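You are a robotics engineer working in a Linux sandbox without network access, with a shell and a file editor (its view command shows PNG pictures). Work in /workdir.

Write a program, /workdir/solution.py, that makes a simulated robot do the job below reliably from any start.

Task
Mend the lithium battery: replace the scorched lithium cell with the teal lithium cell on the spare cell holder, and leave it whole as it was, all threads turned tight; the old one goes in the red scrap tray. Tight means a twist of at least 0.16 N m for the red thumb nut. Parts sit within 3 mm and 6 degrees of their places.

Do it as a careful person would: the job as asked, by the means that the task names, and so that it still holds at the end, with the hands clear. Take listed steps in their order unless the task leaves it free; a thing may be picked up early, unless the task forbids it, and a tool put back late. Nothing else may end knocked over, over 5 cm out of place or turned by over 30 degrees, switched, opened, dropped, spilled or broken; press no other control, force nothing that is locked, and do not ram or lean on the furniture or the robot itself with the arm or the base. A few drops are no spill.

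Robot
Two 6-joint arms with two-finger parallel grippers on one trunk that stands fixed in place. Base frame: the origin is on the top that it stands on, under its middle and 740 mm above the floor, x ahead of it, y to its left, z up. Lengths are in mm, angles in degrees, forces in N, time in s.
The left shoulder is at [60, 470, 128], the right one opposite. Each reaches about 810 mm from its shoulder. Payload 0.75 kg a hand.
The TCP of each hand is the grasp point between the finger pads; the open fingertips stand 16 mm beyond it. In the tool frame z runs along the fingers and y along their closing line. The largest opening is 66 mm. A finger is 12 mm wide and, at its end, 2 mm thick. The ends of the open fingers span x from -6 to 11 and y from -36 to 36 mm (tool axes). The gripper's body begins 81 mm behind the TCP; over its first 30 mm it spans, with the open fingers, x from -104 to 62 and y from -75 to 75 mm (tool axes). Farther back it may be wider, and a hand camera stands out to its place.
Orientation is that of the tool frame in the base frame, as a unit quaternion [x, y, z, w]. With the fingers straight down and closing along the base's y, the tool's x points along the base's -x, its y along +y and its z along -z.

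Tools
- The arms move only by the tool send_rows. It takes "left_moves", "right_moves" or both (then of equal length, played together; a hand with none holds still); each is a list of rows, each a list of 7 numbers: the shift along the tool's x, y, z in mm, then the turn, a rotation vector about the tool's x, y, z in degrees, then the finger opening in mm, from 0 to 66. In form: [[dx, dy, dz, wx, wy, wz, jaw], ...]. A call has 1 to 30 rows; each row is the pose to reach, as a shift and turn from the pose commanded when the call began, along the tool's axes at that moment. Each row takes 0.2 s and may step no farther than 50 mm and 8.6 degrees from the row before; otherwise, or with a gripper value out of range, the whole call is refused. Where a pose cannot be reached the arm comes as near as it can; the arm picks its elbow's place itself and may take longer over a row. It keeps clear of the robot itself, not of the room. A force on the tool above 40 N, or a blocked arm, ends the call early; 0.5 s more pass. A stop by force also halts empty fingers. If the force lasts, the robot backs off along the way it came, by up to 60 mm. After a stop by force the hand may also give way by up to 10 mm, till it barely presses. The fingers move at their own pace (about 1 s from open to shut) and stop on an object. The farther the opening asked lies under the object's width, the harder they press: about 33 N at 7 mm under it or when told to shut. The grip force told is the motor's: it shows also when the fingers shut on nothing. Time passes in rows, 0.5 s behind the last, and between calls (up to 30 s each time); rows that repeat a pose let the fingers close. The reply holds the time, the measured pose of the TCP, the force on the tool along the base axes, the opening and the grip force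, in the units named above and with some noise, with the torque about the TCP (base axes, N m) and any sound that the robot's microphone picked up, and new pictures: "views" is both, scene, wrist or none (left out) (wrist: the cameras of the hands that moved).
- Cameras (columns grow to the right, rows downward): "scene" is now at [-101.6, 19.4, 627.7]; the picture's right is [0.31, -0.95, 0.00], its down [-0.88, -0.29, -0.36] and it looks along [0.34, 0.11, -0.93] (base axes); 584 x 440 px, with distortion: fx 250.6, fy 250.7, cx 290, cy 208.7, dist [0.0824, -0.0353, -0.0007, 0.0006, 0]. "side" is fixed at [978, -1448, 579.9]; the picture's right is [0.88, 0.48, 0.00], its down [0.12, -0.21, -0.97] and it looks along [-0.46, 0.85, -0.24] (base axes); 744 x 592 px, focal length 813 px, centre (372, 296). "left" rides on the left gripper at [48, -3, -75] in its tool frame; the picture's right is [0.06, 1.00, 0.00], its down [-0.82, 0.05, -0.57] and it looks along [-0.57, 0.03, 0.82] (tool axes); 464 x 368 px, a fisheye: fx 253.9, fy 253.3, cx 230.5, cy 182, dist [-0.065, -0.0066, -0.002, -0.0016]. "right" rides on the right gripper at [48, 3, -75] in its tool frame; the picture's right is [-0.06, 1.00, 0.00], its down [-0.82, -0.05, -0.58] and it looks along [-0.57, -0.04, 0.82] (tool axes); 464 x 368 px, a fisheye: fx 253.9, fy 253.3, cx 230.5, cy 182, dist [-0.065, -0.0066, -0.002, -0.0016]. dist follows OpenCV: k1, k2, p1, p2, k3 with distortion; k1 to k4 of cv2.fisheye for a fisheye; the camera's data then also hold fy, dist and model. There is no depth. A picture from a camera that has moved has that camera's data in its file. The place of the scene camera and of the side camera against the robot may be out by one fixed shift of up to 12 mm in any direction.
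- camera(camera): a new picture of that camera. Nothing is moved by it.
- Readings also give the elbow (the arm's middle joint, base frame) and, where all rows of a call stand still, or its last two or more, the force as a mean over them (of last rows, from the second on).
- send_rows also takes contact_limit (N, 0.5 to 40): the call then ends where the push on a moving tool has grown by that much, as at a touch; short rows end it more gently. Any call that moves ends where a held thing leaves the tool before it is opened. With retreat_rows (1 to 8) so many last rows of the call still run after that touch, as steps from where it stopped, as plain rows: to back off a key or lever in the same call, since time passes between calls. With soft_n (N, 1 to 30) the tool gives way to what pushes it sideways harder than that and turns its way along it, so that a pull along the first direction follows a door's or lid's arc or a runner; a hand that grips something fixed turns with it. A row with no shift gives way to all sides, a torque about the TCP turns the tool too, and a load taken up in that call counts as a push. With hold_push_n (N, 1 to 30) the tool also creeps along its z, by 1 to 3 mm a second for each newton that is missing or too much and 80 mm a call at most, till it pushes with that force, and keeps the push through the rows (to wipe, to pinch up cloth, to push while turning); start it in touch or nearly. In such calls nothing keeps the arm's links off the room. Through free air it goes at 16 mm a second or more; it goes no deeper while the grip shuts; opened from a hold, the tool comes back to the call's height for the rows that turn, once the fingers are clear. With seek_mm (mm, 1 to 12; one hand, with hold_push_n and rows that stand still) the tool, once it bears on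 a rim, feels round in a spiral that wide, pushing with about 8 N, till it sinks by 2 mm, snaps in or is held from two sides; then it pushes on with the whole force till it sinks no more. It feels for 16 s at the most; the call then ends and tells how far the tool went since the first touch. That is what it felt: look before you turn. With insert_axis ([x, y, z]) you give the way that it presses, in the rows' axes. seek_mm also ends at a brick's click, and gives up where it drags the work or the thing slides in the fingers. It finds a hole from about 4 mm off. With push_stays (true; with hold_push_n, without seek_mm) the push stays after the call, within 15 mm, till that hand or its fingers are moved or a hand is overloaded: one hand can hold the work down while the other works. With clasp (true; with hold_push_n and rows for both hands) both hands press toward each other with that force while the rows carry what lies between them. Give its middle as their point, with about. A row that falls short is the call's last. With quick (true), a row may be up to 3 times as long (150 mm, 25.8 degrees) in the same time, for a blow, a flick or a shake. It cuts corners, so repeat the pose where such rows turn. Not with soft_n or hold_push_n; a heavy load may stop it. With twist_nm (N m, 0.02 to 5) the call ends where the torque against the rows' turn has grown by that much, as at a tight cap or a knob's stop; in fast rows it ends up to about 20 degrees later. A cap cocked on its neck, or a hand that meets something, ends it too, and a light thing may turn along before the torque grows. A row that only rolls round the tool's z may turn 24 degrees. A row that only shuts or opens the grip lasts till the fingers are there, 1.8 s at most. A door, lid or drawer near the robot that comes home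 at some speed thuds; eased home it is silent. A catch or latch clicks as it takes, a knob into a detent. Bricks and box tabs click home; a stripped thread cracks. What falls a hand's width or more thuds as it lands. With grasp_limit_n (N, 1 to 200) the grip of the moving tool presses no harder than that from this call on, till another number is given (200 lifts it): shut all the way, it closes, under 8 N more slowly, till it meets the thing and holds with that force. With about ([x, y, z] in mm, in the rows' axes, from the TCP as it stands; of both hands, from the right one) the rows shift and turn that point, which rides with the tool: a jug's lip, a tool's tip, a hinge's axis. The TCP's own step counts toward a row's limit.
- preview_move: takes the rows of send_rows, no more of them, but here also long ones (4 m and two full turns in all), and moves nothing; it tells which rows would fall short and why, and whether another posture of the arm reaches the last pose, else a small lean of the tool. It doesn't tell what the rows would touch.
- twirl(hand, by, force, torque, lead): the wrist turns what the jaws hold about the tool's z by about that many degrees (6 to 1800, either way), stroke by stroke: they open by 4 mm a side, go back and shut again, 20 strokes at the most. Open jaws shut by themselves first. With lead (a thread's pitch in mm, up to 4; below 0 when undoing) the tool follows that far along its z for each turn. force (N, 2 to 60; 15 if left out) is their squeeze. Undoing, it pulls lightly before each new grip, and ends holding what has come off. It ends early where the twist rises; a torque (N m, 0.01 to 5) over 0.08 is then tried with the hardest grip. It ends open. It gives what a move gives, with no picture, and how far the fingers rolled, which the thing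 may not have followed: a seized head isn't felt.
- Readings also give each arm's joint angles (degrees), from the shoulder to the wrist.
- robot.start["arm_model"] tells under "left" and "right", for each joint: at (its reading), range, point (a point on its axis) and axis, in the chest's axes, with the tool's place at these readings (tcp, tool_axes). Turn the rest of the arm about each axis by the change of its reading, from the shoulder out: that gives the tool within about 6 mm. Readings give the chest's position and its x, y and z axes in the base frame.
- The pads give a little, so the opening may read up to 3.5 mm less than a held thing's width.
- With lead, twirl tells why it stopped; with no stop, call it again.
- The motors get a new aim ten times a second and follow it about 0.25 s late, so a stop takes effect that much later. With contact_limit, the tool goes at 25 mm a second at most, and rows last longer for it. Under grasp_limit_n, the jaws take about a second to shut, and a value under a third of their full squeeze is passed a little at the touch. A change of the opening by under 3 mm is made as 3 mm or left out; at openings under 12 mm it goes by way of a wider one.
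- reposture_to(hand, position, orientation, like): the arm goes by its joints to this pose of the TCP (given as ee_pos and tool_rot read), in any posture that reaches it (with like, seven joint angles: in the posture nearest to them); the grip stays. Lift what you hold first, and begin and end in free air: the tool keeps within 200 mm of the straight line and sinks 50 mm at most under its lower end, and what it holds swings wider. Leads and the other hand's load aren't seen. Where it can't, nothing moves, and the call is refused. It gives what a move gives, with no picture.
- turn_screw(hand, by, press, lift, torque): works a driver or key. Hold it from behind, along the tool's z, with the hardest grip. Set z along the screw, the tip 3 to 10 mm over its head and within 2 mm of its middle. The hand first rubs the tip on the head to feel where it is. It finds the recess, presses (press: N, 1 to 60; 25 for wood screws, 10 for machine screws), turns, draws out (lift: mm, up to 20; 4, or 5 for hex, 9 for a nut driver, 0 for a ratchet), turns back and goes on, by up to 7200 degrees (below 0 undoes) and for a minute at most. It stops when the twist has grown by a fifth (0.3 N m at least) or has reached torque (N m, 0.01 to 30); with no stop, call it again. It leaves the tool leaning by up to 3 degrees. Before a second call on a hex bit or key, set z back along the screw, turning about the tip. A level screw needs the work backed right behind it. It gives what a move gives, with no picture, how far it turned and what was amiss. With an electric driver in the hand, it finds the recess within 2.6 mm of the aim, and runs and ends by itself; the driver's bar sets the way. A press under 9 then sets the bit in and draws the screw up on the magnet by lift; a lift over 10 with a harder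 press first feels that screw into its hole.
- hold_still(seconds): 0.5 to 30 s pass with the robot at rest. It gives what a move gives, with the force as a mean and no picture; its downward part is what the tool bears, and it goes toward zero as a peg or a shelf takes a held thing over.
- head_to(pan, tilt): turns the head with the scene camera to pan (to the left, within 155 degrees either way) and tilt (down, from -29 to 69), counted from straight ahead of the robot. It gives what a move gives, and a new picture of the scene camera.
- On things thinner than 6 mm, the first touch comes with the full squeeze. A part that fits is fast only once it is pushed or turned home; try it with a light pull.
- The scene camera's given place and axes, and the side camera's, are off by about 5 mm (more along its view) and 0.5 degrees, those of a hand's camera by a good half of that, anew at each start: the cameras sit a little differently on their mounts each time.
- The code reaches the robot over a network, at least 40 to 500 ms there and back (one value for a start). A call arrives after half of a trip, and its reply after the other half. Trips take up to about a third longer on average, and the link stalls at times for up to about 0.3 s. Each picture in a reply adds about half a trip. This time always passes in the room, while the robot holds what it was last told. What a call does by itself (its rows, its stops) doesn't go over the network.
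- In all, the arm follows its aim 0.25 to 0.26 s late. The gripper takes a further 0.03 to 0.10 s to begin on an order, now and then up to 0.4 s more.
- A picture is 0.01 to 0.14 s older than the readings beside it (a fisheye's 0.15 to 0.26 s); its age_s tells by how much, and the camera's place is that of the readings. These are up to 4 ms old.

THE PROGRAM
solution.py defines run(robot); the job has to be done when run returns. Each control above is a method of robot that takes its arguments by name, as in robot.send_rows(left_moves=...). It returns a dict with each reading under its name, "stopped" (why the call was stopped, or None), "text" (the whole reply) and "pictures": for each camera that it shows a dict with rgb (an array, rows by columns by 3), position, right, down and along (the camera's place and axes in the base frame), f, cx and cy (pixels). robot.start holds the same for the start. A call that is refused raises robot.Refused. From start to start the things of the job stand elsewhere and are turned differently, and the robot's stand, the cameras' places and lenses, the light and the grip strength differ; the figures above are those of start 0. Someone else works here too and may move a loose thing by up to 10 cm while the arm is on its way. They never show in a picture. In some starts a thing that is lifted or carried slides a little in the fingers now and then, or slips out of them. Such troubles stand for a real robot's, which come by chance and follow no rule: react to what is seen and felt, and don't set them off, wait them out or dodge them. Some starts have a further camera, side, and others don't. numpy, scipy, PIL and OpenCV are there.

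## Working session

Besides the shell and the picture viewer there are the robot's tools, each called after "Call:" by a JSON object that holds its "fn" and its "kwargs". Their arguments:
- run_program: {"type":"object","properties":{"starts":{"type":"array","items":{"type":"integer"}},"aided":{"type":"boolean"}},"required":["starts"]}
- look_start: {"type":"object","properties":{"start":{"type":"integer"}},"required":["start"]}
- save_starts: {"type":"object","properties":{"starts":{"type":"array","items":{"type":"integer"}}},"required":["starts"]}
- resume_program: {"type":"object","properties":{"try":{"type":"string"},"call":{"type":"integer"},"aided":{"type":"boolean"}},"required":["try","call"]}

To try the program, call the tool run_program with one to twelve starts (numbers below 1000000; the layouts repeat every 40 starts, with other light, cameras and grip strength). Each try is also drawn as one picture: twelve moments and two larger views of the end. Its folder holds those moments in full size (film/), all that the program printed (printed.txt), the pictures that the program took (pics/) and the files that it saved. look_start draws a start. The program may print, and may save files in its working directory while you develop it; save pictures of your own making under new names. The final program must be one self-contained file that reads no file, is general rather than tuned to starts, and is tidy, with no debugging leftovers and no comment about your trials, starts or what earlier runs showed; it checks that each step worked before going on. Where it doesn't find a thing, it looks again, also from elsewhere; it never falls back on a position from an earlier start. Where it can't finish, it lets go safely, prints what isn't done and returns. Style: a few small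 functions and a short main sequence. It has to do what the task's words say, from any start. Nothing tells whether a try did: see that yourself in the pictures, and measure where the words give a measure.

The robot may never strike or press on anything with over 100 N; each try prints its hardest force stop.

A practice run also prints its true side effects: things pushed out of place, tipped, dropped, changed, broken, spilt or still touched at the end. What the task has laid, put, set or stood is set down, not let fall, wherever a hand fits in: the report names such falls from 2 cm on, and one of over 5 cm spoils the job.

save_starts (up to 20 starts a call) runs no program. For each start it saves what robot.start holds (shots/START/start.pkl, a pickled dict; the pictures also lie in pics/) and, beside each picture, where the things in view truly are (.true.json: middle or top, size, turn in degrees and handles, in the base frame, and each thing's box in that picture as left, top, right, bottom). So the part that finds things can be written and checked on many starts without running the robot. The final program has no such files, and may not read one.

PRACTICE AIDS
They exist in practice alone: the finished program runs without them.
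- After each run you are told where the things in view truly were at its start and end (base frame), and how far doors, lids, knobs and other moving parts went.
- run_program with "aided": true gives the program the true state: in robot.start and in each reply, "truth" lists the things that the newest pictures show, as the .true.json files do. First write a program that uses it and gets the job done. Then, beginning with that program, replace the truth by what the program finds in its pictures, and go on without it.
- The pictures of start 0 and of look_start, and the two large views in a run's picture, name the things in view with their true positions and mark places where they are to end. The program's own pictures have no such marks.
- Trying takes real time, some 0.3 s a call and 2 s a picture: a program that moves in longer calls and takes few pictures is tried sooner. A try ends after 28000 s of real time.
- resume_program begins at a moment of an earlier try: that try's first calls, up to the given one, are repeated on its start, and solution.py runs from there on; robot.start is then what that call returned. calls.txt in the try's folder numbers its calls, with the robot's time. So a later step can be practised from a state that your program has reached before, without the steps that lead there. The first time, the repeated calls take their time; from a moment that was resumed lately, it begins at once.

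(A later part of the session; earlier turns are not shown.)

```bash
cd /workdir && sed -n 1,290p src/job.py
```

```text
from arm import *
# ---------------------------------------------------------------- the things of the job

BODY = np.r_[grid([-104, -60, -20, 20, 62], [-75, -38, 0, 38, 75], [-81]), [[62, 0, -62], [62, 0, -140], [62, 0, -200]]]
FINGERS = np.array([(x, side * y, z) for side in (1, -1) for x, y, z in ((2, 2, 16), (2, 14, -10), (2, 40, -45))])
LYING = pose((32.5, 0, 9), (0, -90, 0))
ACROSS = pose((9, 0, 32.5), (0, 90, 0)) @ DOWN
ASLANT = pose((0, 0, 48), (0, 50, 0)) @ pose((3, 0, 9)) @ DOWN
THREAD_START, OVER_POSTS = 100.3, 114


class Part:
    """A thing with its pose T, which is None while it sits at its seat in the battery.

    Its foot meets guides at the heights of the gates. It is taken at grip above the foot, where it has that width."""

    def __init__(self, name, shape, seat=(0, 0, 0), gates=(), grip=0, width=0):
        self.name, self.shape, self.seat, self.gates, self.grip, self.width = name, shape, pose(seat), gates, grip, width
        self.T, self.opening, self.round, self.is_cell = None, width + 18, shape[0, 0] > 0, shape is CELL
        self.least_match = .3 if self.is_cell else .5

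    def lies(self):
        return self.T is not None and self.T[2, 2] < .5

    def look(self, T):
        """Its shape as it shows in a pose: a lying cell is lit along its side, and either end may be the top."""
        return self.shape if T[2, 2] > .5 else self.shape[:1] * np.r_[np.ones(7), np.full(3, 1.4)]

    def grasps(self):
        """Poses of the tool, in the part's frame, in which it can be taken from above."""
        if self.lies():
            return [ACROSS, ACROSS @ flat(yaw=180)]
        return [flat(0, 0, self.grip, yaw) @ DOWN for yaw in range(0, 360, 20 if self.round and self.T is not None else 180)]


class Workplace:
    """Where everything is, and the ways of finding that out."""

    def __init__(self, robot):
        self.robot, self.arms, self.offset = robot, [Arm(robot, side) for side in ('left', 'right')], np.eye(4)
        *self.cells, self.spare = [Part('cell', CELL, (x, 0, 8), (73, 24, 16), 54, 18) for x in (*SOCKETS, 0)]
        self.spare.name = 'spare cell'
        self.layers = [Part('spacer', SPACER, (0, 0, 64), (104, 72), 19, 30),
                       Part('board', BOARD, (0, 0, 73), (104, 81), 24, 18),
                       Part('hood', HOOD, (0, 0, 60), (104, 68), 32, 41)]
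        self.nuts = [Part('nut', NUT, (x, 0, 96), (104,), 18.5, 23) for x in (60, -60)]
        self.parts = self.cells + self.layers + self.nuts
        self.battery, self.tray = Part('battery', BASE), Part('tray', TRAY)
        self.restack()

    def stack(self, without=None):
        return np.vstack([BASE] + [shifted(p.shape, p.seat[:3, 3]) for p in self.parts if p.T is None and p is not without])

    def restack(self):
        self.battery.shape = self.stack()

    def place(self, part):
        return self.battery.T @ part.seat if part.T is None else part.T

    def loose(self):
        """Everything that is known to stand on the bench by itself."""
        things = {self.battery, self.tray, self.spare, *self.parts} - {arm.held for arm in self.arms}
        return [thing for thing in things if thing.T is not None]

    def nearest(self, T):
        return min(self.arms, key=lambda arm: arm.excess(T[:3, 3]))

    def travel(self, arm, goal):
        self.clear_away(arm)
        arm.travel(goal)

    def clear_away(self, but=None):
        for arm in self.arms:
            if arm is not but and norm(gap(arm.home, arm.T)) > 60:
                arm.travel(arm.home)

    def rate(self, arm, goal, roll=0):
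        """How good a pose of the tool is: much room round the hand, and the wrist near this roll."""
        q = arm.joints_for(goal)
        if q is None or arm.joints_for(arm.within_reach(raised(goal, 35))) is None:
            return -999
        return min(self.bench.room(apply(goal, BODY)), 30) - abs(q[[3, 5]] - [0, roll]).sum() / 15

    def facing(self, arm, T, height, yaws=range(0, 360, 30)):
        """The place of T, turned by whichever of the yaws suits the hand that high above it."""
        options = [flat(*T[:2, 3], 0, yaw_of(T) + yaw) for yaw in yaws]
        return max(options, key=lambda option: self.rate(arm, arm.within_reach(raised(option, height) @ DOWN)))

    def look_at(self, arm, T, height, back):
        """A picture from the hand's camera, taken that far back from a place along its x, or as near as can be."""
        eye = arm.within_reach(flat(*T[:2, 3], height, yaw_of(T)) @ pose((48 - back, 0, 0))) @ pose((-48, 0, 0))
        arm.jaw = 0 if arm.held else 66
        self.travel(arm, flat(*eye[:3, 3], bearing(T[:3, 3] - eye[:3, 3])) @ pose((48, 0, 0)) @ DOWN)
        return arm.view()

    def survey(self, pan=0):
        """Maps the bench from the scene camera, with the arms out of its way."""
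        self.clear_away()
        view = View(self.robot.head_to(pan=pan, tilt=66)['pictures']['scene'])
        view.T = self.offset @ view.T
        self.bench = Bench(view, [(thing.shape, thing.T) for thing in self.loose()])
        REC.notes.append(('survey', len(REC.log) - 1, view.T, [(thing.shape, thing.T) for thing in self.loose()]))  #DEV
        return view

    def guesses(self, view, thing, allowed=True):
        """Score and likeliest pose in a picture for each way in which a thing can rest."""
        allowed = allowed & (self.bench.space[..., 25] > 0)
        for other in self.loose():
            if other is not thing:
                allowed &= covered(apply(other.T, corners(other.shape))) == 0
        rests = ((np.eye(4), 45), (LYING, 12)) if thing.is_cell else ((np.eye(4), 16),)
        return [find(view, thing.shape, rest, ring, allowed) for rest, ring in rests]

    def sightings(self, thing):
        """Where the scene camera takes a thing to be, likeliest pose first, for each turn of the head."""
        for pan in (0, 35, -35):
            view = self.survey(pan)
            guesses = sorted(self.guesses(view, thing), key=lambda guess: -guess[0])
            print('scene', thing.name, [(round(float(s), 2), T[:3, 3]) for s, T in guesses])  #DEV
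            if guesses[0][0] > (.15 if thing.round else .5):
                yield [T if thing.round else view.settle(thing.shape, T, 24, 90)[1] for _, T in guesses]

    def confirm(self, thing, near, hints=()):
        """Looks for a thing round a place with a hand's camera, and notes its pose if it is there."""
        arm = self.nearest(near)
        REC.tag = 'confirm ' + thing.name  #DEV
        view = self.look_at(arm, self.facing(arm, near, 230), 230, 65)
        guesses = [(score, T) for score, T in self.guesses(view, thing, norm(MAP - near[:2, 3]) < 130) if score > .35]
        guesses += [(.3, T) for T in hints if T[2, 2] > .5]
        fits = [(score, *self.settle(arm, view, thing, T, 25)) for score, T in guesses]
        print('   confirm', thing.name, [(round(float(s), 2), round(float(m), 2), T[:3, 3]) for s, m, T in fits], REC.brief(thing.name, near))  #DEV
        fits = [(score + match, T) for score, match, T in fits if match > thing.least_match]
        if fits:
            T = best(fits)[1]
            turned = not thing.round and T[:3, 0] @ (T if thing is self.tray else self.place(thing))[:3, 0] < 0
            thing.T = T @ flat(yaw=180 * turned)
            self.restack()
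        return bool(fits)

    def search(self, thing):
        """Finds a thing anywhere on the bench: from the head first, then by going over it with the hands."""
        if any(self.confirm(thing, hints[0], hints) for hints in self.sightings(thing)):
            return
        last = (self.battery.T if thing.T is None else thing.T)[:2, 3]
        places = [place for place in grid(range(0, 400, 110), range(-330, 331, 165)) if self.bench.room(np.array([[*place, 200]])) > 90]
        if not any(self.confirm(thing, flat(*place)) for place in [last] + sorted(places, key=lambda place: norm(place - last))):
            raise Trouble('the %s is nowhere to be seen' % thing.name, thing)

    def settle(self, arm, view, thing, guess, reach):
        """Match and pose of a thing near the guess in a picture of the hand's camera."""
        shape, others = thing.look(guess), [(arm.held.shape, arm.T @ arm.hold)] if arm.held else []
        turn, rise = 0 if thing.round and guess[2, 2] > .5 else reach / 2, .01 if thing is self.battery else 2
        fits = [view.settle(shape, guess, reach * share, turn * share, others, rise) for share in (.25, 1)]
        if self.layers[-1] is thing or self.layers[-1].T is None and thing is self.battery:
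            fits += [view.settle(shape, best(fits)[1] @ flat(slot), 0, turn, others, rise) for slot in (7, -7)]
        REC.notes.append(('fit', len(REC.log) - 1, shape, guess, best(fits)[1], reach, turn, others, best(fits)[0]))  #DEV
        return best(fits)

    def sight(self, arm, part, reach):
        """Corrects the pose of a part, or of the battery that it sits in, from the hand's camera."""
        thing = self.battery if part.T is None else part
        REC.tag = 'sight %s %d' % (part.name, reach)  #DEV
        match, T = self.settle(arm, arm.view(), thing, thing.T, reach)
        print('  ', REC.tag, thing.name, gap(T, thing.T)[[0, 1, 2, 5]], '%.2f' % match)  #DEV
        if match < thing.least_match:
            raise Trouble('the %s is not where it was' % thing.name, thing)
        thing.T = T

    def check_hold(self, arm):
        """Measures how the held part sits in the fingers; tells whether that could be seen."""
        def fit(slide):
            tool = arm.T @ to_pose(slide)
            return view.fit(part.look(guess), tool @ arm.hold, tool, 3, 1, [5, 2, 4, 2, 5, 2], [(self.battery.shape, self.battery.T)])

        REC.tag = 'hold ' + arm.held.name  #DEV
        part, view, guess = arm.held, arm.view(), arm.T @ arm.hold
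        match, T = fit(np.zeros(6))
        if match < .55:
            slid = best(map(fit, grid([-6, 0, 6], [0], span(12, 6), [0], span(15, 15), [0])))
            print('   slid %.2f %.2f' % (match, slid[0]), to_vector(inv(guess) @ slid[1]))  #DEV
            match, T = best([(match, T), (slid[0] - .1, slid[1])])
        before, after = (view.pixels(apply(inv(view.T) @ P, corners(part.shape))) for P in (guess, T))
        print('  ', REC.tag, to_vector(inv(guess) @ T), 'z %.1f' % (inv(arm.T) @ T)[2, 3], '%.2f' % match, arm.width, 'px %.1f' % norm(after - before).max(), REC.off(part, T))  #DEV
        REC.notes.append(('hold', len(REC.log) - 1, part.look(guess), guess, T, [(self.battery.shape, self.battery.T)], match))  #DEV
        if match > .45 and norm(after - before).max() > 1.2:
            arm.hold = inv(arm.T) @ T
        return match > .45

    def check_seat(self, arm, part):
        """Makes sure that a part sits in its place in the battery."""
        self.sight(arm, part, 6)
        REC.tag = 'seat ' + part.name  #DEV
        view, seat, others = arm.view(), self.place(part), [(self.stack(without=part), self.battery.T)]
        starts = [raised(seat, height) for height in (0, 7, 14)]
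        match, T = best(view.fit(part.shape, start, start, 3, 0, [3, 3, 3, 1, 2, 2], others) for start in starts)
        print('  ', REC.tag, to_vector(inv(seat) @ T), '%.2f' % match, REC.off(part, T))  #DEV
        REC.notes.append(('hold', len(REC.log) - 1, part.shape, seat, T, others, match))  #DEV
        if match < .5 or norm(gap(T, seat)[:3]) > 3:
            raise Trouble('the %s does not sit in its place' % part.name)

    def calibrate(self, arm, doubt):
        """Learns an arm's errors by looking at the battery from several sides."""
        arm.find_mount()
        guess, sights, shape, slack = self.battery.T, [], self.battery.shape, [30, 30, 10, 4, 4, 8]
        heading = yaw_of(self.facing(arm, guess, 200, (0, 180)))
        for swing, height, back in ((0, 206, 67), (0, 161, 57), (60, 196, 37), (-60, 196, 37), (0, 246, 105)):
            REC.tag = 'cal'  #DEV
            view = self.look_at(arm, flat(*self.battery.T[:3, 3], heading + swing), height, back)
            T = view.fit(shape, self.battery.T, raised(self.battery.T, 100), *((12, 4) if sights else (45, 10)), slack)[1]
            if not sights:
                tilted = [T @ pose((0, 0, 100), tilt) @ pose((0, 0, -100)) for tilt in grid(span(4.5, 4.5), span(4.5, 4.5), [0])]
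                T = best(view.fit(shape, T, raised(T, 100), 3, 1, slack) for T in tilted)[1]
            match, T = view.fit(shape, T, T, 0, 0, slack)
            print('   cal', to_vector(inv(self.battery.T) @ T), '%.2f' % match)  #DEV
            sights.append((arm.q, inv(view.T) @ T, view.weight))
            if match < .5:
                raise Trouble('the battery is not where it was')
            self.battery.T, miss = arm.calibrate(sights, guess, doubt)
        print(arm.side, arm.errors, '%.2f' % miss)  #DEV
        if miss > 1.2:
            raise Trouble('the views of the battery do not agree')

    def prepare(self):
        """Finds the battery, brings the arms and the scene camera to agree on it, and finds the tray and the spare."""
        self.battery.T = self.spot_battery()
        for arm, doubt in zip(sorted(self.arms, key=lambda arm: arm.excess(self.battery.T[:3, 3])), (20, 2)):
            self.calibrate(arm, doubt)
        self.offset = pose(self.battery.T[:3, 3] - self.spot_battery()[:3, 3]) @ self.offset
        print('offset', self.offset[:3, 3])  #DEV
        if norm(self.offset[:3, 3]) > 30:
            self.offset = np.eye(4)
            raise Trouble('the battery is not where it was')
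        self.search(self.tray)
        self.search(self.spare)

    def spot_battery(self):
        for T, in self.sightings(self.battery):
            return raised(T, -T[2, 3])
        raise Trouble('the battery is nowhere to be seen')


# ---------------------------------------------------------------- handling

class Job(Workplace):
    def spot(self, arms, part, rest, grasps):
        """A free place for the part at rest, which these arms reach and the first can serve with all the grasps."""
        half = abs(apply(rest, corners(part.shape))).max(0)
        hand = np.r_[BODY, FINGERS + np.sign(FINGERS) * [0, part.opening / 2, 0]]
        points = np.vstack([grid(span(half[0], half[0] / 6), span(half[1], half[1]), [0])] + [apply(rest @ g, hand) for g in grasps])
        options = grid(MAP[::3, 0, 0], span(400, 12), [0])
        for arm in arms:
            options = options[(arm.excess(options + [0, 0, 90]) < 0) & (norm(options[:, :2] - arm.shoulder) > 230)]
        yaws, away = np.arange(0, 360, 20), options[:, :2] - arms[0].shoulder
        room = np.stack([self.bench.room(options[:, None] + apply(flat(yaw=yaw), points)) for yaw in yaws], 1)
        score = np.minimum(room, 26) - abs(wrap(yaws + yaw_of(rest @ grasps[0]) - bearing(away)[:, None])) / 40
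        score -= (norm(options - self.battery.T[:3, 3]) + norm(away))[:, None] / 60
        for i, j in zip(*np.unravel_index(np.argsort(-score, None)[:1500], score.shape)):
            T = flat(*options[i], yaws[j]) @ rest
            if room[i, j] > 6 and all(arms[0].joints_for(T @ grasp, 12) is not None for grasp in grasps):
                print('   spot', part.name, options[i], yaws[j], room[i, j])  #DEV
                return T
        raise Trouble('there is no room to put the %s down' % part.name)

    def approach(self, arm, part, grasps):
        """Brings the open fingers round a part."""
        def goal(above=0):
            return raised(self.place(part), above) @ grasp

        places = [self.place(part)] + [self.battery.T @ part.seat] * (part in self.layers)
        grasp, arm.jaw = max(grasps, key=lambda grasp: sum(self.rate(arm, T @ grasp) for T in places)), 66
        self.travel(arm, goal() @ pose((25, 0, 0)))
        self.sight(arm, part, 25)
        arm.jaw = part.opening
        arm.move(arm.within_reach(goal(32)), 2.5)
        self.sight(arm, part, 5)
        arm.move(goal(14), 1.5, 12)
        arm.move(goal(), 1.5, 8)

    def take(self, arm, part, grasps=None):
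        """Closes the fingers on a part and draws it straight up, off its guides."""
        self.approach(arm, part, grasps or part.grasps())
        T = self.unscrew(arm, part) if part in self.nuts and part.T is None else self.place(part)
        arm.grip(0)
        if abs(arm.width - part.width) > 5:
            raise Trouble('the fingers have missed the %s' % part.name, part)
        rise = 25 if part.T is not None else part.gates[0] + 8 - part.seat[2, 3]
        part.T, arm.held, arm.hold = T, part, inv(arm.T) @ T
        self.restack()
        arm.step(raised(arm.T, rise), 6)
        self.check_hold(arm)
```

```bash
cd /workdir && sed -n 290,560p src/job.py; cat src/rec.py; cat mkres.py mk.py src/exp10.py
```

```text
        self.check_hold(arm)

    def bring(self, part, target):
        """Gets a part into a hand that reaches the target too, by way of the bench if need be; gives that arm."""
        if part is self.spare and part.lies():
            self.stand_up(part)
        places = np.array([self.place(part)[:3, 3] + [0, 0, part.grip + (80 if part.T is None else 30)], target])
        arm = min(self.arms, key=lambda arm: arm.excess(places).max())
        if arm.excess(places).max() > 0:
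            giver, arm = sorted(self.arms, key=lambda arm: arm.excess(places[0]))
            self.survey()
            self.take(giver, part)
            self.park(giver, arm)
        self.take(arm, part)
        return arm

    def let_go(self, arm, part, T):
        part.T, arm.held = T, None
        self.restack()
        arm.grip(part.opening)
        arm.step(arm.within_reach(raised(arm.T, 32)), 10)

    def set_down(self, arm, T):
        self.travel(arm, T @ inv(arm.hold))
        arm.move(raised(T, 20) @ inv(arm.hold), 4)
        self.check_hold(arm)
        arm.move(raised(T, 6) @ inv(arm.hold), 2.5, 8)
        arm.step(raised(T, -1) @ inv(arm.hold), 3)
        self.let_go(arm, arm.held, T)

    def park(self, *arms):
        """Sets down what the first of the arms holds, where all of them reach it."""
        arm, part = arms[0], arms[0].held
        self.set_down(arm, self.spot(arms, part, LYING if abs(arm.hold[2, 2]) < .3 else np.eye(4), [inv(arm.hold)]))
        self.sight(arm, part, 8)

    def stand_up(self, cell):
        """Lays a lying cell where the slanted hand gets at its plus end, and stands it on the other."""
        for turn in range(2):
            arm = self.nearest(cell.T)
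            self.survey()
            self.take(arm, cell)
            self.set_down(arm, self.spot([arm], cell, LYING, [ASLANT, inv(arm.hold)]))
            self.sight(arm, cell, 12)
            if turn == 0:  #DEV
                for yaw in (0, 180):  #DEV
                    for height, back in ((150, 150), (150, 220)):  #DEV
                        REC.tag = 'ends'  #DEV
                        v = self.look_at(arm, flat(*(cell.T @ pose((0, 0, 32.5)))[:3, 3], yaw_of(cell.T) + yaw), height, back)  #DEV
                        self.settle(arm, v, cell, cell.T, 5)  #DEV
            self.approach(arm, cell, [ASLANT])
            REC.tag = 'ends aslant'  #DEV
            self.settle(arm, arm.view(), cell, cell.T, 2)  #DEV
            if turn == 0:
                arm.step(raised(arm.T, 40))
                cell.T = cell.T @ pose((0, 0, 65), (180, 0, 0))
        self.take(arm, cell, [ASLANT])
        self.park(arm)

    def lower(self, arm, seat, bottom):
        """Lowers the held part past its gates to the bottom; tells whether it got there."""
        def goal(height):
            return raised(seat, height - arm.held.seat[2, 3]) @ inv(arm.hold)

        def height():
            return -gap(goal(0), arm.T)[2]

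        for gate in arm.held.gates:
            if height() > gate + 4:
                arm.move(goal(gate + 4), .8, 6)
            before = to_vector(inv(seat) @ arm.T @ arm.hold)[:2]  #DEV
            aim = max(gate - 9, bottom - 1)
            for _ in range(3):
                arm.step(goal(aim), 2)
                print('   gate', gate, before, to_vector(inv(seat) @ arm.T @ arm.hold)[[0, 1, 5]], 'at %.1f' % height(), REC.z(arm))  #DEV
                if height() < (gate + aim) / 2 - .5:
                    break
            if height() > (gate + aim) / 2:
                return False
        self.check_hold(arm)
        return height() < bottom + 4.5

    def feel_hood(self, arm):
        """Measures how far down the held nut reaches by touching the hood below it."""
        start, ray, top = arm.T, arm.hold[:3, 3] - arm.mount[:3, 3], arm.held.seat[2, 3]
        for height, stride in ((4, 6), (-3.5, 2)):
            arm.step(raised(start, top + height - (start @ arm.hold)[2, 3]), stride)
        print('   feel %.1f' % ((arm.T @ arm.hold)[2, 3] - top))  #DEV
        arm.hold = pose(ray / ray[2] * ((arm.T @ arm.hold)[2, 3] + .3 - top)) @ arm.hold
        arm.step(start, 6)

    def insert(self, arm, bottom):
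        """Brings the held part over the battery and down its guides until its foot is at the bottom."""
        def above(aside=(0, 0, 0)):
            return arm.within_reach(self.battery.T @ pose(aside) @ raised(part.seat, OVER_POSTS - part.seat[2, 3]) @ inv(arm.hold))

        part, is_nut = arm.held, arm.held in self.nuts
        asides = [(0, side * 3.5 * part.shape[0, 5], 0) for side in (1, -1)]
        if part.round:
            seats = [flat(*part.seat[:3, 3], yaw - yaw_of(inv(arm.hold))) for yaw in range(0, 360, 20 if is_nut else 180)]
            part.seat = max(seats, key=lambda seat: self.rate(arm, self.battery.T @ seat @ inv(arm.hold), -120 * is_nut))
            asides = [(-part.seat[0, 3] / 2 if is_nut else -30 * (part.seat @ inv(arm.hold))[0, 0], 0, 0)]
        aside = max(asides, key=lambda aside: self.rate(arm, above(aside)))
        self.travel(arm, above(aside))
        self.sight(arm, self.battery, 25)
        for nudge in ((0, 0), (0, 0), (0, 0), (1.2, 0), (-1.2, 0), (0, 1.2), (0, -1.2)):
            arm.move(above(aside), 3)
            self.sight(arm, self.battery, 6)
            if not self.check_hold(arm) or abs(gap(above(), arm.T)[3:5]).max() > 25:
                raise Trouble('the %s has shifted in the fingers' % part.name)
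            if is_nut:
                self.feel_hood(arm)
            arm.move(above(), 2)
            if self.lower(arm, self.battery.T @ part.seat @ flat(*nudge), bottom):
                return
            arm.step(arm.within_reach(raised(arm.T, OVER_POSTS - (arm.T @ arm.hold)[2, 3])), 6)
        raise Trouble('the %s does not go into its place' % part.name)

    def stroke(self, arm, nut, T, sense, pace=23.5, **options):
        """Winds the open hand back, centres it on the nut at T and turns that; gives its new pose and the angle."""
        arm.roll(-sense * arm.leeway(-sense), nut.opening, views='wrist')
        REC.tag = 'stroke'  #DEV
        match, seen = best(arm.view().settle(NUT, T, reach, 0) for reach in (3, 8))
        if match < .45:
            raise Trouble('the nut is not between the fingers', self.battery)
        print('   off', gap(seen, T)[:3], end='')  #DEV
        T = flat(*(seen if norm(gap(seen, T)[:2]) > 2.5 else T)[:2, 3], seen[2, 3], yaw_of(arm.T))
        self.battery.T = flat(*gap(T, self.place(nut))[:2]) @ self.battery.T
        if norm(gap(raised(T, nut.grip), arm.T)[:3]) > 2:
            arm.move(raised(T, nut.grip) @ DOWN, 1.3)
        start = arm.q[5]
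        arm.roll(sense * arm.leeway(sense), 0, pace, **options)
        print(' stroke %.0f z %.1f m %.2f w %.1f' % (arm.q[5] - start, T[2, 3], match, arm.width), '%.2f' % arm.twist(), REC.nut(T))  #DEV
        return flat(*T[:3, 3], yaw_of(arm.T)), abs(arm.q[5] - start)

    def unscrew(self, arm, nut):
        """Turns a nut until it has risen off its thread; gives its pose."""
        T, total = self.place(nut), 0
        while total < 3600:
            T, angle = self.stroke(arm, nut, T, -1)
            total += max(angle, 90)
            if total > 2200 and T[2, 3] - self.battery.T[2, 3] > THREAD_START - 1.5:
                return T
        raise Trouble('the nut does not come off')

    def screw_on(self, arm, nut):
        """Starts the held nut on its thread and turns it until the twist, less the drag of the wrist, is tight."""
        arm.roll(arm.leeway(1), 0, twist_nm=.2)
        T, arm.held, nut.T, drags = flat(*(arm.T @ arm.hold)[:3, 3]), None, None, []
        self.restack()
        for _ in range(14):
            T = self.stroke(arm, nut, T, 1, 15, twist_nm=.15)[0]
            if not arm.reply['stopped']:
                drags.append(arm.twist())
            elif drags and arm.tighten(np.median(drags)) and T[2, 3] - self.battery.T[2, 3] < THREAD_START - 2:
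                return
        raise Trouble('the nut does not come tight')

    # ------------------------------------------------------------ steps

    def remove(self, part):
        if part.T is None:
            arm = self.nearest(self.place(part))
            self.survey()
            self.take(arm, part)
            self.park(arm)

    def pick_out(self):
        """Finds the scorched cell in the opened battery."""
        arm = self.nearest(self.battery.T)
        view, greens = self.look_at(arm, self.facing(arm, self.battery.T, 150, (90, -90)), 150, 93), []
        match, T = self.settle(arm, view, self.battery, self.battery.T, 25)
        for cell in self.cells:
            pixels = view.pixels(apply(inv(view.T) @ T @ cell.seat, grid([-3, 0, 3], [0], [25, 35, 45])))
            greens.append(-np.median(tint(view.sample(pixels))[:, 0]))
        print('greens', np.array(greens), '%.2f' % match)  #DEV
        if match < .33 or np.sort(greens)[1] - min(greens) < .3:
            raise Trouble('no cell looks scorched', self.battery)
        self.old = self.cells[int(np.argmin(greens))]
        self.old.name, self.old.shape, self.spare.seat = 'scorched cell', SCORCHED, self.old.seat
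        self.parts.insert(0, self.spare)
        self.restack()

    def look_into_tray(self, arm):
        """Corrects the pose of the tray; tells whether something lies in it."""
        view = self.look_at(arm, self.facing(arm, self.tray.T, 190), 190, 45)
        self.sight(arm, self.tray, 30)
        pixels = view.pixels(apply(inv(view.T) @ self.tray.T, grid(span(54, 3), span(39, 3), [8])))
        print('   tray', np.mean((view.sample(pixels, likeness(view, RED))[:, 0] < .5) & view.shows(pixels)))  #DEV
        return np.mean((view.sample(pixels, likeness(view, RED))[:, 0] < .5) & view.shows(pixels)) > .04

    def scrap(self):
        """Lays the scorched cell into the tray."""
        if self.old in self.loose() and self.look_into_tray(self.nearest(self.tray.T)):
            return
        arm = self.bring(self.old, self.tray.T[:3, 3] + [0, 0, 84])
        self.look_into_tray(arm)
        rest = raised(LYING, 4) if abs(arm.hold[2, 2]) < .3 else pose((25, 0, 12), (0, -55, 0))
        poses = [self.tray.T @ flat(yaw=yaw) @ rest for yaw in range(0, 360, 20)]
        self.set_down(arm, max(poses, key=lambda T: self.rate(arm, T @ inv(arm.hold))))
        if not self.look_into_tray(arm):
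            raise Trouble('the scorched cell is not in the tray', self.old)

    def refit(self, part):
        arm = self.bring(part, apply(self.battery.T, [*part.seat[:2, 3], OVER_POSTS + min(part.grip, 28)]))
        self.insert(arm, THREAD_START if part in self.nuts else part.seat[2, 3])
        if part in self.nuts:
            self.screw_on(arm, part)
        self.let_go(arm, part, None)
        self.check_seat(arm, part)

    def recover(self, lost):
        """Frees and lifts the hands, and looks for what has gone astray."""
        for arm in self.arms:
            if arm.held and arm.held is lost:
                lost.T, arm.held = arm.T @ arm.hold, None
                if norm(gap(self.battery.T @ lost.seat, lost.T)[:2]) < 5:
                    lost.T, lost = None, None
                self.restack()
            if not arm.held and arm.T[2, 3] < 200:
                arm.grip(min(arm.width + 18, 66))
                arm.step(arm.within_reach(raised(arm.T, 45)), 10)
        self.free_hands()
        if lost:
            self.search(lost)

    def attempt(self, step, *arguments):
        """Does a step, trying again from the state that a failure leaves; tells whether it worked."""
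        trouble = None
        for _ in range(5):
            try:
                if trouble:
                    self.recover(trouble.thing)
                step(*arguments)
                return True
            except Trouble as error:
                print('Trouble:', error)
                print('   at call', REC.base + len(REC.log) - 1, 't=%.0f' % REC.last['time'])  #DEV
                trouble = error
        return False

    def free_hands(self):
        """Sets down whatever is held, and takes the hands away."""
        for arm in self.arms:
            if arm.held:
                self.survey()
                self.park(arm)
        self.clear_away()


def steps(job):
    outside_in = job.nuts + job.layers[::-1]
    return ([('find the things', job.prepare)]
            + [('take off the ' + part.name, job.remove, part) for part in outside_in]
            + [('find the scorched cell', job.pick_out), ('put it into the tray', job.scrap)]
            + [('fit the ' + part.name, job.refit, part) for part in [job.spare] + outside_in[::-1]])


def run(robot):
    job = Job(robot)
    job, first = restore(robot, job)  #DEV
    todo = steps(job)
    todo = todo[first:]; count = len(steps(job))  #DEV
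    while todo and job.attempt(*todo[0][1:]):
        todo.pop(0)
        state(job, count - len(todo), todo[0][0] if todo else 'end')  #DEV
    job.attempt(job.free_hands)
    print('Not done: ' + ', '.join(step[0] for step in todo) if todo else 'The battery is mended.')


import pickle as _pickle, traceback as _tb, base64 as _b64
np.set_printoptions(precision=1, suppress=True, linewidth=200)
class Recorder:
    def __init__(s, robot):
        s.r, s.start, s.Refused, s.log, s.notes = robot, robot.start, robot.Refused, [], []
        s.log.append(('start', {}, s.lean(robot.start))); s.tag = ''; s.last = robot.start; s.true = robot.start.get('truth', []); s.base = SAVED['call'] if SAVED else 0
    def lean(s, rep):
        rep = dict(rep)
        rep['pictures'] = {k: {a: (cv2.imencode('.png', b)[1] if a == 'rgb' else b) for a, b in p.items()} for k, p in rep.get('pictures', {}).items()}
        return rep
    def brief(s, name, near=None):
        L = [t for t in s.true if name.replace('spare cell', 'teal').replace('scorched cell', 'scorched') in t['name'] and 'centre' in t]
        if not L: return ''
        t = min(L, key=lambda t: 0 if near is None else norm(np.array(t['centre'][:2]) - near[:2, 3]))
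        return '%s %s y%s t%s' % (t['centre'][:2], t['foot_top_z'][0], t.get('yaw'), t.get('tilt'))
    def off(s, part, T):
        key = {'spare cell': 'teal', 'scorched cell': 'scorched', 'board': 'board', 'spacer': 'spacer', 'hood': 'hood', 'nut': 'nut', 'cell': 'teal'}[part.name]
        L = [t for t in s.true if key in t['name'] and 'centre' in t]
        if not L: return ''
        c = apply(T, [0, 0, corners(part.shape)[:, 2].max() / 2])
        t = min(L, key=lambda t: norm(np.array(t['centre'][:3]) - c))
        return 'true %s t%s/%.0f' % ((np.array(t['centre'][:3]) - c).round().astype(int), t.get('tilt'), np.degrees(np.arccos(min(1, T[2, 2]))))
    def z(s, arm):
        L = [t for t in s.last.get('truth', []) if 'centre' in t and 'foot_top_z' in t and arm.held.name.split()[-1] in t['name']]
        if not L: return ''
        t = min(L, key=lambda t: norm(np.array(t['centre']) - apply(arm.T @ arm.hold, arm.held.shape[0, 1:4])))
        return 'true %d t%s' % (t['foot_top_z'][0], t.get('tilt'))
    def nut(s, T):
        N = [t for t in s.true if 'nut' in t['name']]; B = [t for t in s.true if 'base' in t['name']]
        if not N or not B: return ''
        n = min(N, key=lambda t: norm(np.array(t['centre'][:2]) - T[:2, 3])); b = B[0]
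        return 'z%d rel %d tilt %d base %s %d' % (n['foot_top_z'][0], (b['yaw'] - n['yaw'] + 180) % 360 - 180, n['tilt'], b['centre'][:2], b['yaw'])
    def __getattr__(s, name):
        def call(**k):
            rep = getattr(s.r, name)(**k)
            s.log.append((name, k, s.lean(rep))); s.last = rep
            if rep.get('pictures') and 'truth' in rep: s.true = rep['truth']
            for l in rep['text'].split('\n'):
                if 'sound' in l or 'heard' in l or 'microphone' in l: print('   SOUND', l)
            return rep
        return call
def _freeze(x, parts):
    if isinstance(x, Part):
        if x not in parts: parts.append(x)
        return ('#part', parts.index(x))
    if isinstance(x, list): return [_freeze(y, parts) for y in x]
    return x
def _thaw(x, parts):
    if isinstance(x, tuple) and len(x) == 2 and isinstance(x[0], str) and x[0] == '#part': return parts[x[1]]
    if isinstance(x, list): return [_thaw(y, parts) for y in x]
    return x
def state(job, index, name):
    parts = []
    d = dict(call=REC.base + len(REC.log) - 1, index=index, job={k: _freeze(v, parts) for k, v in job.__dict__.items() if k not in ('robot', 'arms', 'scene', 'bench')},
             arms=[{k: _freeze(v, parts) for k, v in a.__dict__.items() if k not in ('robot', 'reply')} for a in job.arms])
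    d['parts'] = [p.__dict__ for p in parts]
    if hasattr(job, 'bench'): d['space'] = np.clip(job.bench.space, -120, 120).astype(np.int8)
    REC.notes.append(('state', len(REC.log) - 1, _pickle.dumps(d)))
    print('== %d %s call %d t=%.0f' % (index, name, d['call'], REC.last['time']))
def restore(robot, job):
    if not SAVED: return job, 0
    parts = [Part.__new__(Part) for _ in SAVED['parts']]
    for p, d in zip(parts, SAVED['parts']): p.__dict__.update(d)
    job.__dict__.update({k: _thaw(v, parts) for k, v in SAVED['job'].items()})
    for a, d in zip(job.arms, SAVED['arms']): a.__dict__.update({k: _thaw(v, parts) for k, v in d.items()})
    if 'space' in SAVED: job.bench = Bench.__new__(Bench); job.bench.space = SAVED['space'].astype(np.float32)
    return job, SAVED['index']
import builtins as _bi
def print(*a, **k):
    with open('debug.txt', 'a') as f: _bi.print(*a, **k, file=f)
    if a and str(a[0]).startswith(('Trouble:', 'Not done', 'The battery is', 'CRASH')): _bi.print(*a)
_run = run
def run(robot):
    global REC
    REC = Recorder(robot)
    try:
        _run(REC)
    except BaseException:
        print('CRASH', _tb.format_exc()[-700:])
    finally:
        _pickle.dump((REC.log, REC.notes), open('log.pkl', 'wb'))
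import sys,base64,zlib,os
from lg import *
if len(sys.argv)>1:
    n,s,index=map(int,sys.argv[1:4])
    log,notes=load(n,s)
    d=[d for d in (pickle.loads(x[2]) for x in notes if x[0]=='state') if d['index']==index][0]
    open('src/saved.py','w').write('import pickle as _p, base64 as _b, zlib as _z\nSAVED=_p.loads(_z.decompress(_b.b64decode(%r)))\n'%base64.b64encode(zlib.compress(pickle.dumps(d),9)).decode())
    print('resume',os.path.basename(rundir(n,s)),'call',d['call'])
else: open('src/saved.py','w').write('SAVED=None\n')
os.system('python3 mk.py geo vis parts scene arm job saved %s rec; python3 -m py_compile solution.py; wc -c solution.py'%os.environ.get('X',''))
import sys,re
args=[a for a in sys.argv[1:] if a!='-final']; out=''
for f in args:
    s=open('/workdir/src/'+f+'.py').read()
    out+=re.sub(r'(?m)^from \w+ import \*\n','',s)
if '-final' in sys.argv: out=''.join(l for l in out.splitlines(True) if '#DEV' not in l).rstrip()+'\n'
open('/workdir/solution.py','w').write(out)

def steps(job):
    return [('find the things', job.prepare), ('stand', job.stand_up, job.spare)]
```

```bash
cd /workdir && cat show.py lg.py; cat runs/025_start57/debug.txt | cut -c1-200 | head -90; python3 show.py 25 57 "ends"
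```

```text
import sys
from lg import *
from vis import *
from parts import *
n,s=int(sys.argv[1]),int(sys.argv[2]); tags=sys.argv[3].split(','); sel=eval('np.s_[%s]'%sys.argv[4]) if len(sys.argv)>4 else np.s_[:]
cols=int(sys.argv[5]) if len(sys.argv)>5 else 4; sc=float(sys.argv[6]) if len(sys.argv)>6 else 1
log,notes=load(n,s); V=[v for v in views(n,None,s) if any(v.tag.startswith(t) for t in tags)][sel]; ims=[]
for v in V:
    for x in notes:
        if x[1]==v.i and x[0]=='fit': v.settle(x[2],x[4],0,0,x[7])
        if x[1]==v.i and x[0]=='hold': v.fit(x[2],x[4],v.tool,0,0,[1]*6,x[5])
    ims.append(dots(v,2))
import os
if os.path.exists('v/m.png'): os.remove('v/m.png')
mont(ims,'v/m.png',cols,sc/2,['%d %s'%(v.i,v.tag) for v in V])
import sys,pickle,glob; sys.path[:0]=['/workdir/src','/workdir']
import numpy as np, cv2
np.set_printoptions(precision=2, suppress=True, linewidth=200)
def rundir(n,s=None):
    return sorted(glob.glob('/workdir/runs/%03d_start%s'%(n,'*' if s is None else s)))[0]
def load(n,s=None): return pickle.load(open(rundir(n,s)+'/log.pkl','rb'))
def pic(log,i,cam):
    p=dict(log[i][2]['pictures'][cam]); p['rgb']=cv2.imdecode(p['rgb'],1); return p
from mont import mont
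def views(n,tag=None,s=None):
    from vis import View
    log,notes=load(n,s); out=[]
    for x in notes:
        if x[0]=='view' and (tag is None or x[3].startswith(tag)):
            v=View(pic(log,x[1],x[2]),x[4]); v.tag,v.tool,v.mount,v.mask,v.i,v.rep,v.side=x[3],x[5],x[6],x[7],x[1],log[x[1]][2],x[2]; out.append(v)
    return out
def bgr(v,mask=False):
    im=v.rgb[:,:,::-1].copy()
    if mask:
        c,_=cv2.findContours(v.mask,cv2.RETR_LIST,cv2.CHAIN_APPROX_NONE); cv2.drawContours(im,c,-1,(255,255,0),1)
    return im
def dots(v,s=2):
    from geo import apply
    img=cv2.resize(bgr(v),None,fx=s,fy=s,interpolation=cv2.INTER_CUBIC)
    if hasattr(v,'last'):
        P,T,w=v.last
        for u,k in zip(v.pixels(apply(T,P)),w): cv2.circle(img,tuple(np.round(((u+.5)*s-.5)*16).astype(int)),14,(0,255,255) if k>.5 else (255,0,255),-1,cv2.LINE_AA,4)
    return img
scene battery [(0.84, array([200., -20.,   0.]))]
mount right [-1.6 -2.3 -3.5 -0.1 -0.1  0.3] 1.00
   cal [-13.5  -0.9  -2.4  -0.    3.1   1.2] 0.88
   cal [-0.7 -0.1 -0.4  0.   0.2 -0.1] 0.93
   cal [ 1.2  0.5 -0.3  0.2 -0.4  0. ] 0.85
   cal [ 1.  -1.2 -0.2 -0.3 -0.5  0.1] 0.92
   cal [ 1.2  0.1 -0.4 -0.2 -0.3 -0.1] 0.93
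right [ 0.  -0.1 -0.4 -0.2 -2.1  1.5  0.   0. ] 0.43
mount left [-4.6  0.4  8.8 -0.1 -0.4  0.1] 0.95
   cal [12.2  1.9 -3.  -0.6 -3.1  1.8] 0.93
   cal [ 0.8  0.1  0.4  0.  -0.3 -0.1] 0.93
   cal [-0.1 -2.3  0.1 -0.7  0.   0.1] 0.98
   cal [-0.1  1.2 -0.1  0.3  0.1  0.2] 0.81
   cal [-0.8 -0.5  0.1 -0.1  0.2  0. ] 0.90
left [ 1.1 -0.3  0.   2.3 -1.6  2.1  0.   0. ] 0.45
scene battery [(0.84, array([200., -20.,   0.]))]
offset [2.3 3.3 0. ]
scene tray [(0.93, array([208., 176.,   0.]))]
   confirm tray [(0.94, 0.94, array([201.1, 169.5,  -0.5])), (0.3, 0.94, array([201.1, 169.4,  -0.6]))] [194.0, 170.0] 0.0 y-105.0 t0
scene spare cell [(0.83, array([ 206.5, -264.9,    9. ])), (0.67, array([ 164., -264.,    0.]))]
   confirm spare cell [(0.87, 0.35, array([ 154.5, -282.1,   -0.1])), (0.83, 0.88, array([ 204.4, -258. ,    8.7])), (0.3, 0.36, array([ 154.1, -281.2,   -0. ]))] [165.0, -270.0] -3.0 y-71.0 t90
== 1 stand call 37 t=107
   sight spare cell 25 spare cell [ 2.7  1.5 -0.4  0. ] 0.52
   sight spare cell 5 spare cell [-1.8 -1.3 -1.7 -0.1] 0.59
   hold spare cell [ 1.5 -2.2 -0.6 -0.6 -1.9  0.3] z 8.8 0.66 16.8 px 5.7 true [-10  -1   2] t90/92
   spot spare cell [  76 -228    0] 60 28.0
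   hold spare cell [-0.2 -0.  -0.2 -0.  -0.7 -0. ] z 9.0 0.66 16.8 px 0.7 true [-9 -1  3] t89/91
   sight spare cell 12 spare cell [-1.   1.7 -2.5 -0.1] 0.76
   sight spare cell 25 spare cell [ 1.1  3.2 -0.3  0.1] 0.66
   sight spare cell 5 spare cell [ 2.6  2.6 -0.6 -0.1] 0.60
   STOP stopped in row 5 (right hand): the force on the tool passed its limit at 42 N (the readings are from after the stop); th []
   STOP stopped in row 3 (right hand): the force on the tool passed its limit at 55 N (the readings are from after the stop); th []
   STOP stopped in row 3 (right hand): the force on the tool passed its limit at 46 N (the readings are from after the stop); th []
   STOP stopped in row 3 (right hand): the force on the tool passed its limit at 47 N (the readings are from after the stop); th []
   STOP stopped in row 3 (right hand): the force on the tool passed its limit at 46 N (the readings are from after the stop); th []
   sight spare cell 25 spare cell [-3.4 -4.6 -1.1  0.1] 0.79
   sight spare cell 5 spare cell [ 0.4 -0.2  0.2 -0.1] 0.80
   STOP stopped in row 3 (right hand): the force on the tool passed its limit at 44 N (the readings are from after the stop); th []
   STOP stopped in row 1 (right hand): the force on the tool passed its limit at 40 N (the readings are from after the stop); th []
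Trouble: the fingers have missed the spare cell
   at call 99 t=238
scene spare cell [(0.92, array([  92.2, -203.9,    9. ])), (0.79, array([  72., -216.,    0.]))]
   confirm spare cell [(0.81, 0.43, array([  69.2, -249.4,   -0. ])), (0.8, 0.98, array([  90.6, -198. ,    8.8])), (0.3, 0.44, array([  69.5, -249.5,   -0. ]))] [67.0, -227.0] -3.0 y-30.0 t90
   sight spare cell 25 spare cell [ 2.7  2.8 -0.3  0.2] 0.61
   sight spare cell 5 spare cell [-0.5 -1.5 -2.5 -0.2] 0.75
   hold spare cell [-0.4 -1.2 -1.3 -0.1  0.   0.2] z 11.0 0.68 16.6 px 4.8 true [-11  -3   3] t90/90
   spot spare cell [ 160 -252    0] 20 32.0
   hold spare cell [ 2.2 -0.2  1.9 -0.3 -2.2 -0. ] z 8.8 0.66 16.6 px 6.8 true [-10  -1   2] t90/92
   sight spare cell 12 spare cell [ 0.4 -2.2 -1.   0.4] 0.61
   sight spare cell 25 spare cell [ 2.8  1.6 -0.3  0.2] 0.60
   sight spare cell 5 spare cell [ 2.9  0.3 -1.4 -0.6] 0.62
   STOP stopped in row 4 (right hand): the force on the tool passed its limit at 43 N (the readings are from after the stop); th []
   STOP stopped in row 4 (right hand): the force on the tool passed its limit at 48 N (the readings are from after the stop); th []
   STOP stopped in row 4 (right hand): the force on the tool passed its limit at 55 N (the readings are from after the stop); th []
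   STOP stopped in row 4 (right hand): the force on the tool passed its limit at 52 N (the readings are from after the stop); th []
   STOP stopped in row 4 (right hand): the force on the tool passed its limit at 48 N (the readings are from after the stop); th []
   sight spare cell 25 spare cell [-3.6 -0.6 -0.8  0.2] 0.66
   sight spare cell 5 spare cell [-0.3 -0.7 -0.1 -0.1] 0.74
   STOP stopped in row 4 (right hand): the force on the tool passed its limit at 44 N (the readings are from after the stop); th []
   STOP stopped in row 4 (right hand): the force on the tool passed its limit at 48 N (the readings are from after the stop); th []
   hold spare cell [-0.4 -0.  -1.1 -0.5  2.6 -0. ] z 12.1 0.68 16.8 px 4.9 true [-10  -1   2] t90/87
   spot spare cell [ 148 -192    0] 40 28.775198
   hold spare cell [-1.2 -0.1  0.3 -0.1  0.9  0. ] z 13.2 0.70 16.8 px 0.9 true [-8  0  3] t87/89
   sight spare cell 12 spare cell [-1.5 -1.4 -2.   0.6] 0.63
   sight spare cell 25 spare cell [ 3.3  3.7 -0.3  0.4] 0.70
   sight spare cell 5 spare cell [ 2.4  0.7 -0.7 -0.4] 0.60
   STOP stopped in row 3 (right hand): the force on the tool passed its limit at 50 N (the readings are from after the stop); th []
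   STOP stopped in row 4 (right hand): the force on the tool passed its limit at 46 N (the readings are from after the stop); th []
   STOP stopped in row 4 (right hand): the force on the tool passed its limit at 50 N (the readings are from after the stop); th []
   STOP stopped in row 3 (right hand): the force on the tool passed its limit at 53 N (the readings are from after the stop); th []
   STOP stopped in row 4 (right hand): the force on the tool passed its limit at 43 N (the readings are from after the stop); th []
   sight spare cell 25 spare cell [-3.  -1.4 -0.5  0.3] 0.70
   sight spare cell 5 spare cell [ 4.5  2.6  0.1 -0.3] 0.60
   STOP stopped in row 5 (right hand): the force on the tool passed its limit at 46 N (the readings are from after the stop); th []
   STOP stopped in row 4 (right hand): the force on the tool passed its limit at 45 N (the readings are from after the stop); th []
   STOP stopped in row 3 (right hand): the force on the tool passed its limit at 45 N (the readings are from after the stop); th []
   STOP stopped in row 4 (right hand): the force on the tool passed its limit at 51 N (the readings are from after the stop); th []
   STOP stopped in row 4 (right hand): the force on the tool passed its limit at 54 N (the readings are from after the stop); th []
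   slid 0.31 0.44 [ -0.2   0.6 -10.4  -0.   -5.5  -0.2]
   hold spare cell [ -0.2   0.6 -10.4  -0.   -5.5  -0.2] z 50.8 0.34 16.8 px 7.3 true [-23 -13   7] t90/95
   spot spare cell [  64 -240    0] 100 28.7876
   hold spare cell [ 3.   0.6  5.6 -0.1  0.  -0.1] z 38.0 0.91 16.8 px 4.9 true [-8  0  2] t180/0
   sight spare cell 8 spare cell [-0.9  0.2 -1.1 -0. ] 0.69
== 2 end call 221 t=506
The battery is mended.
```

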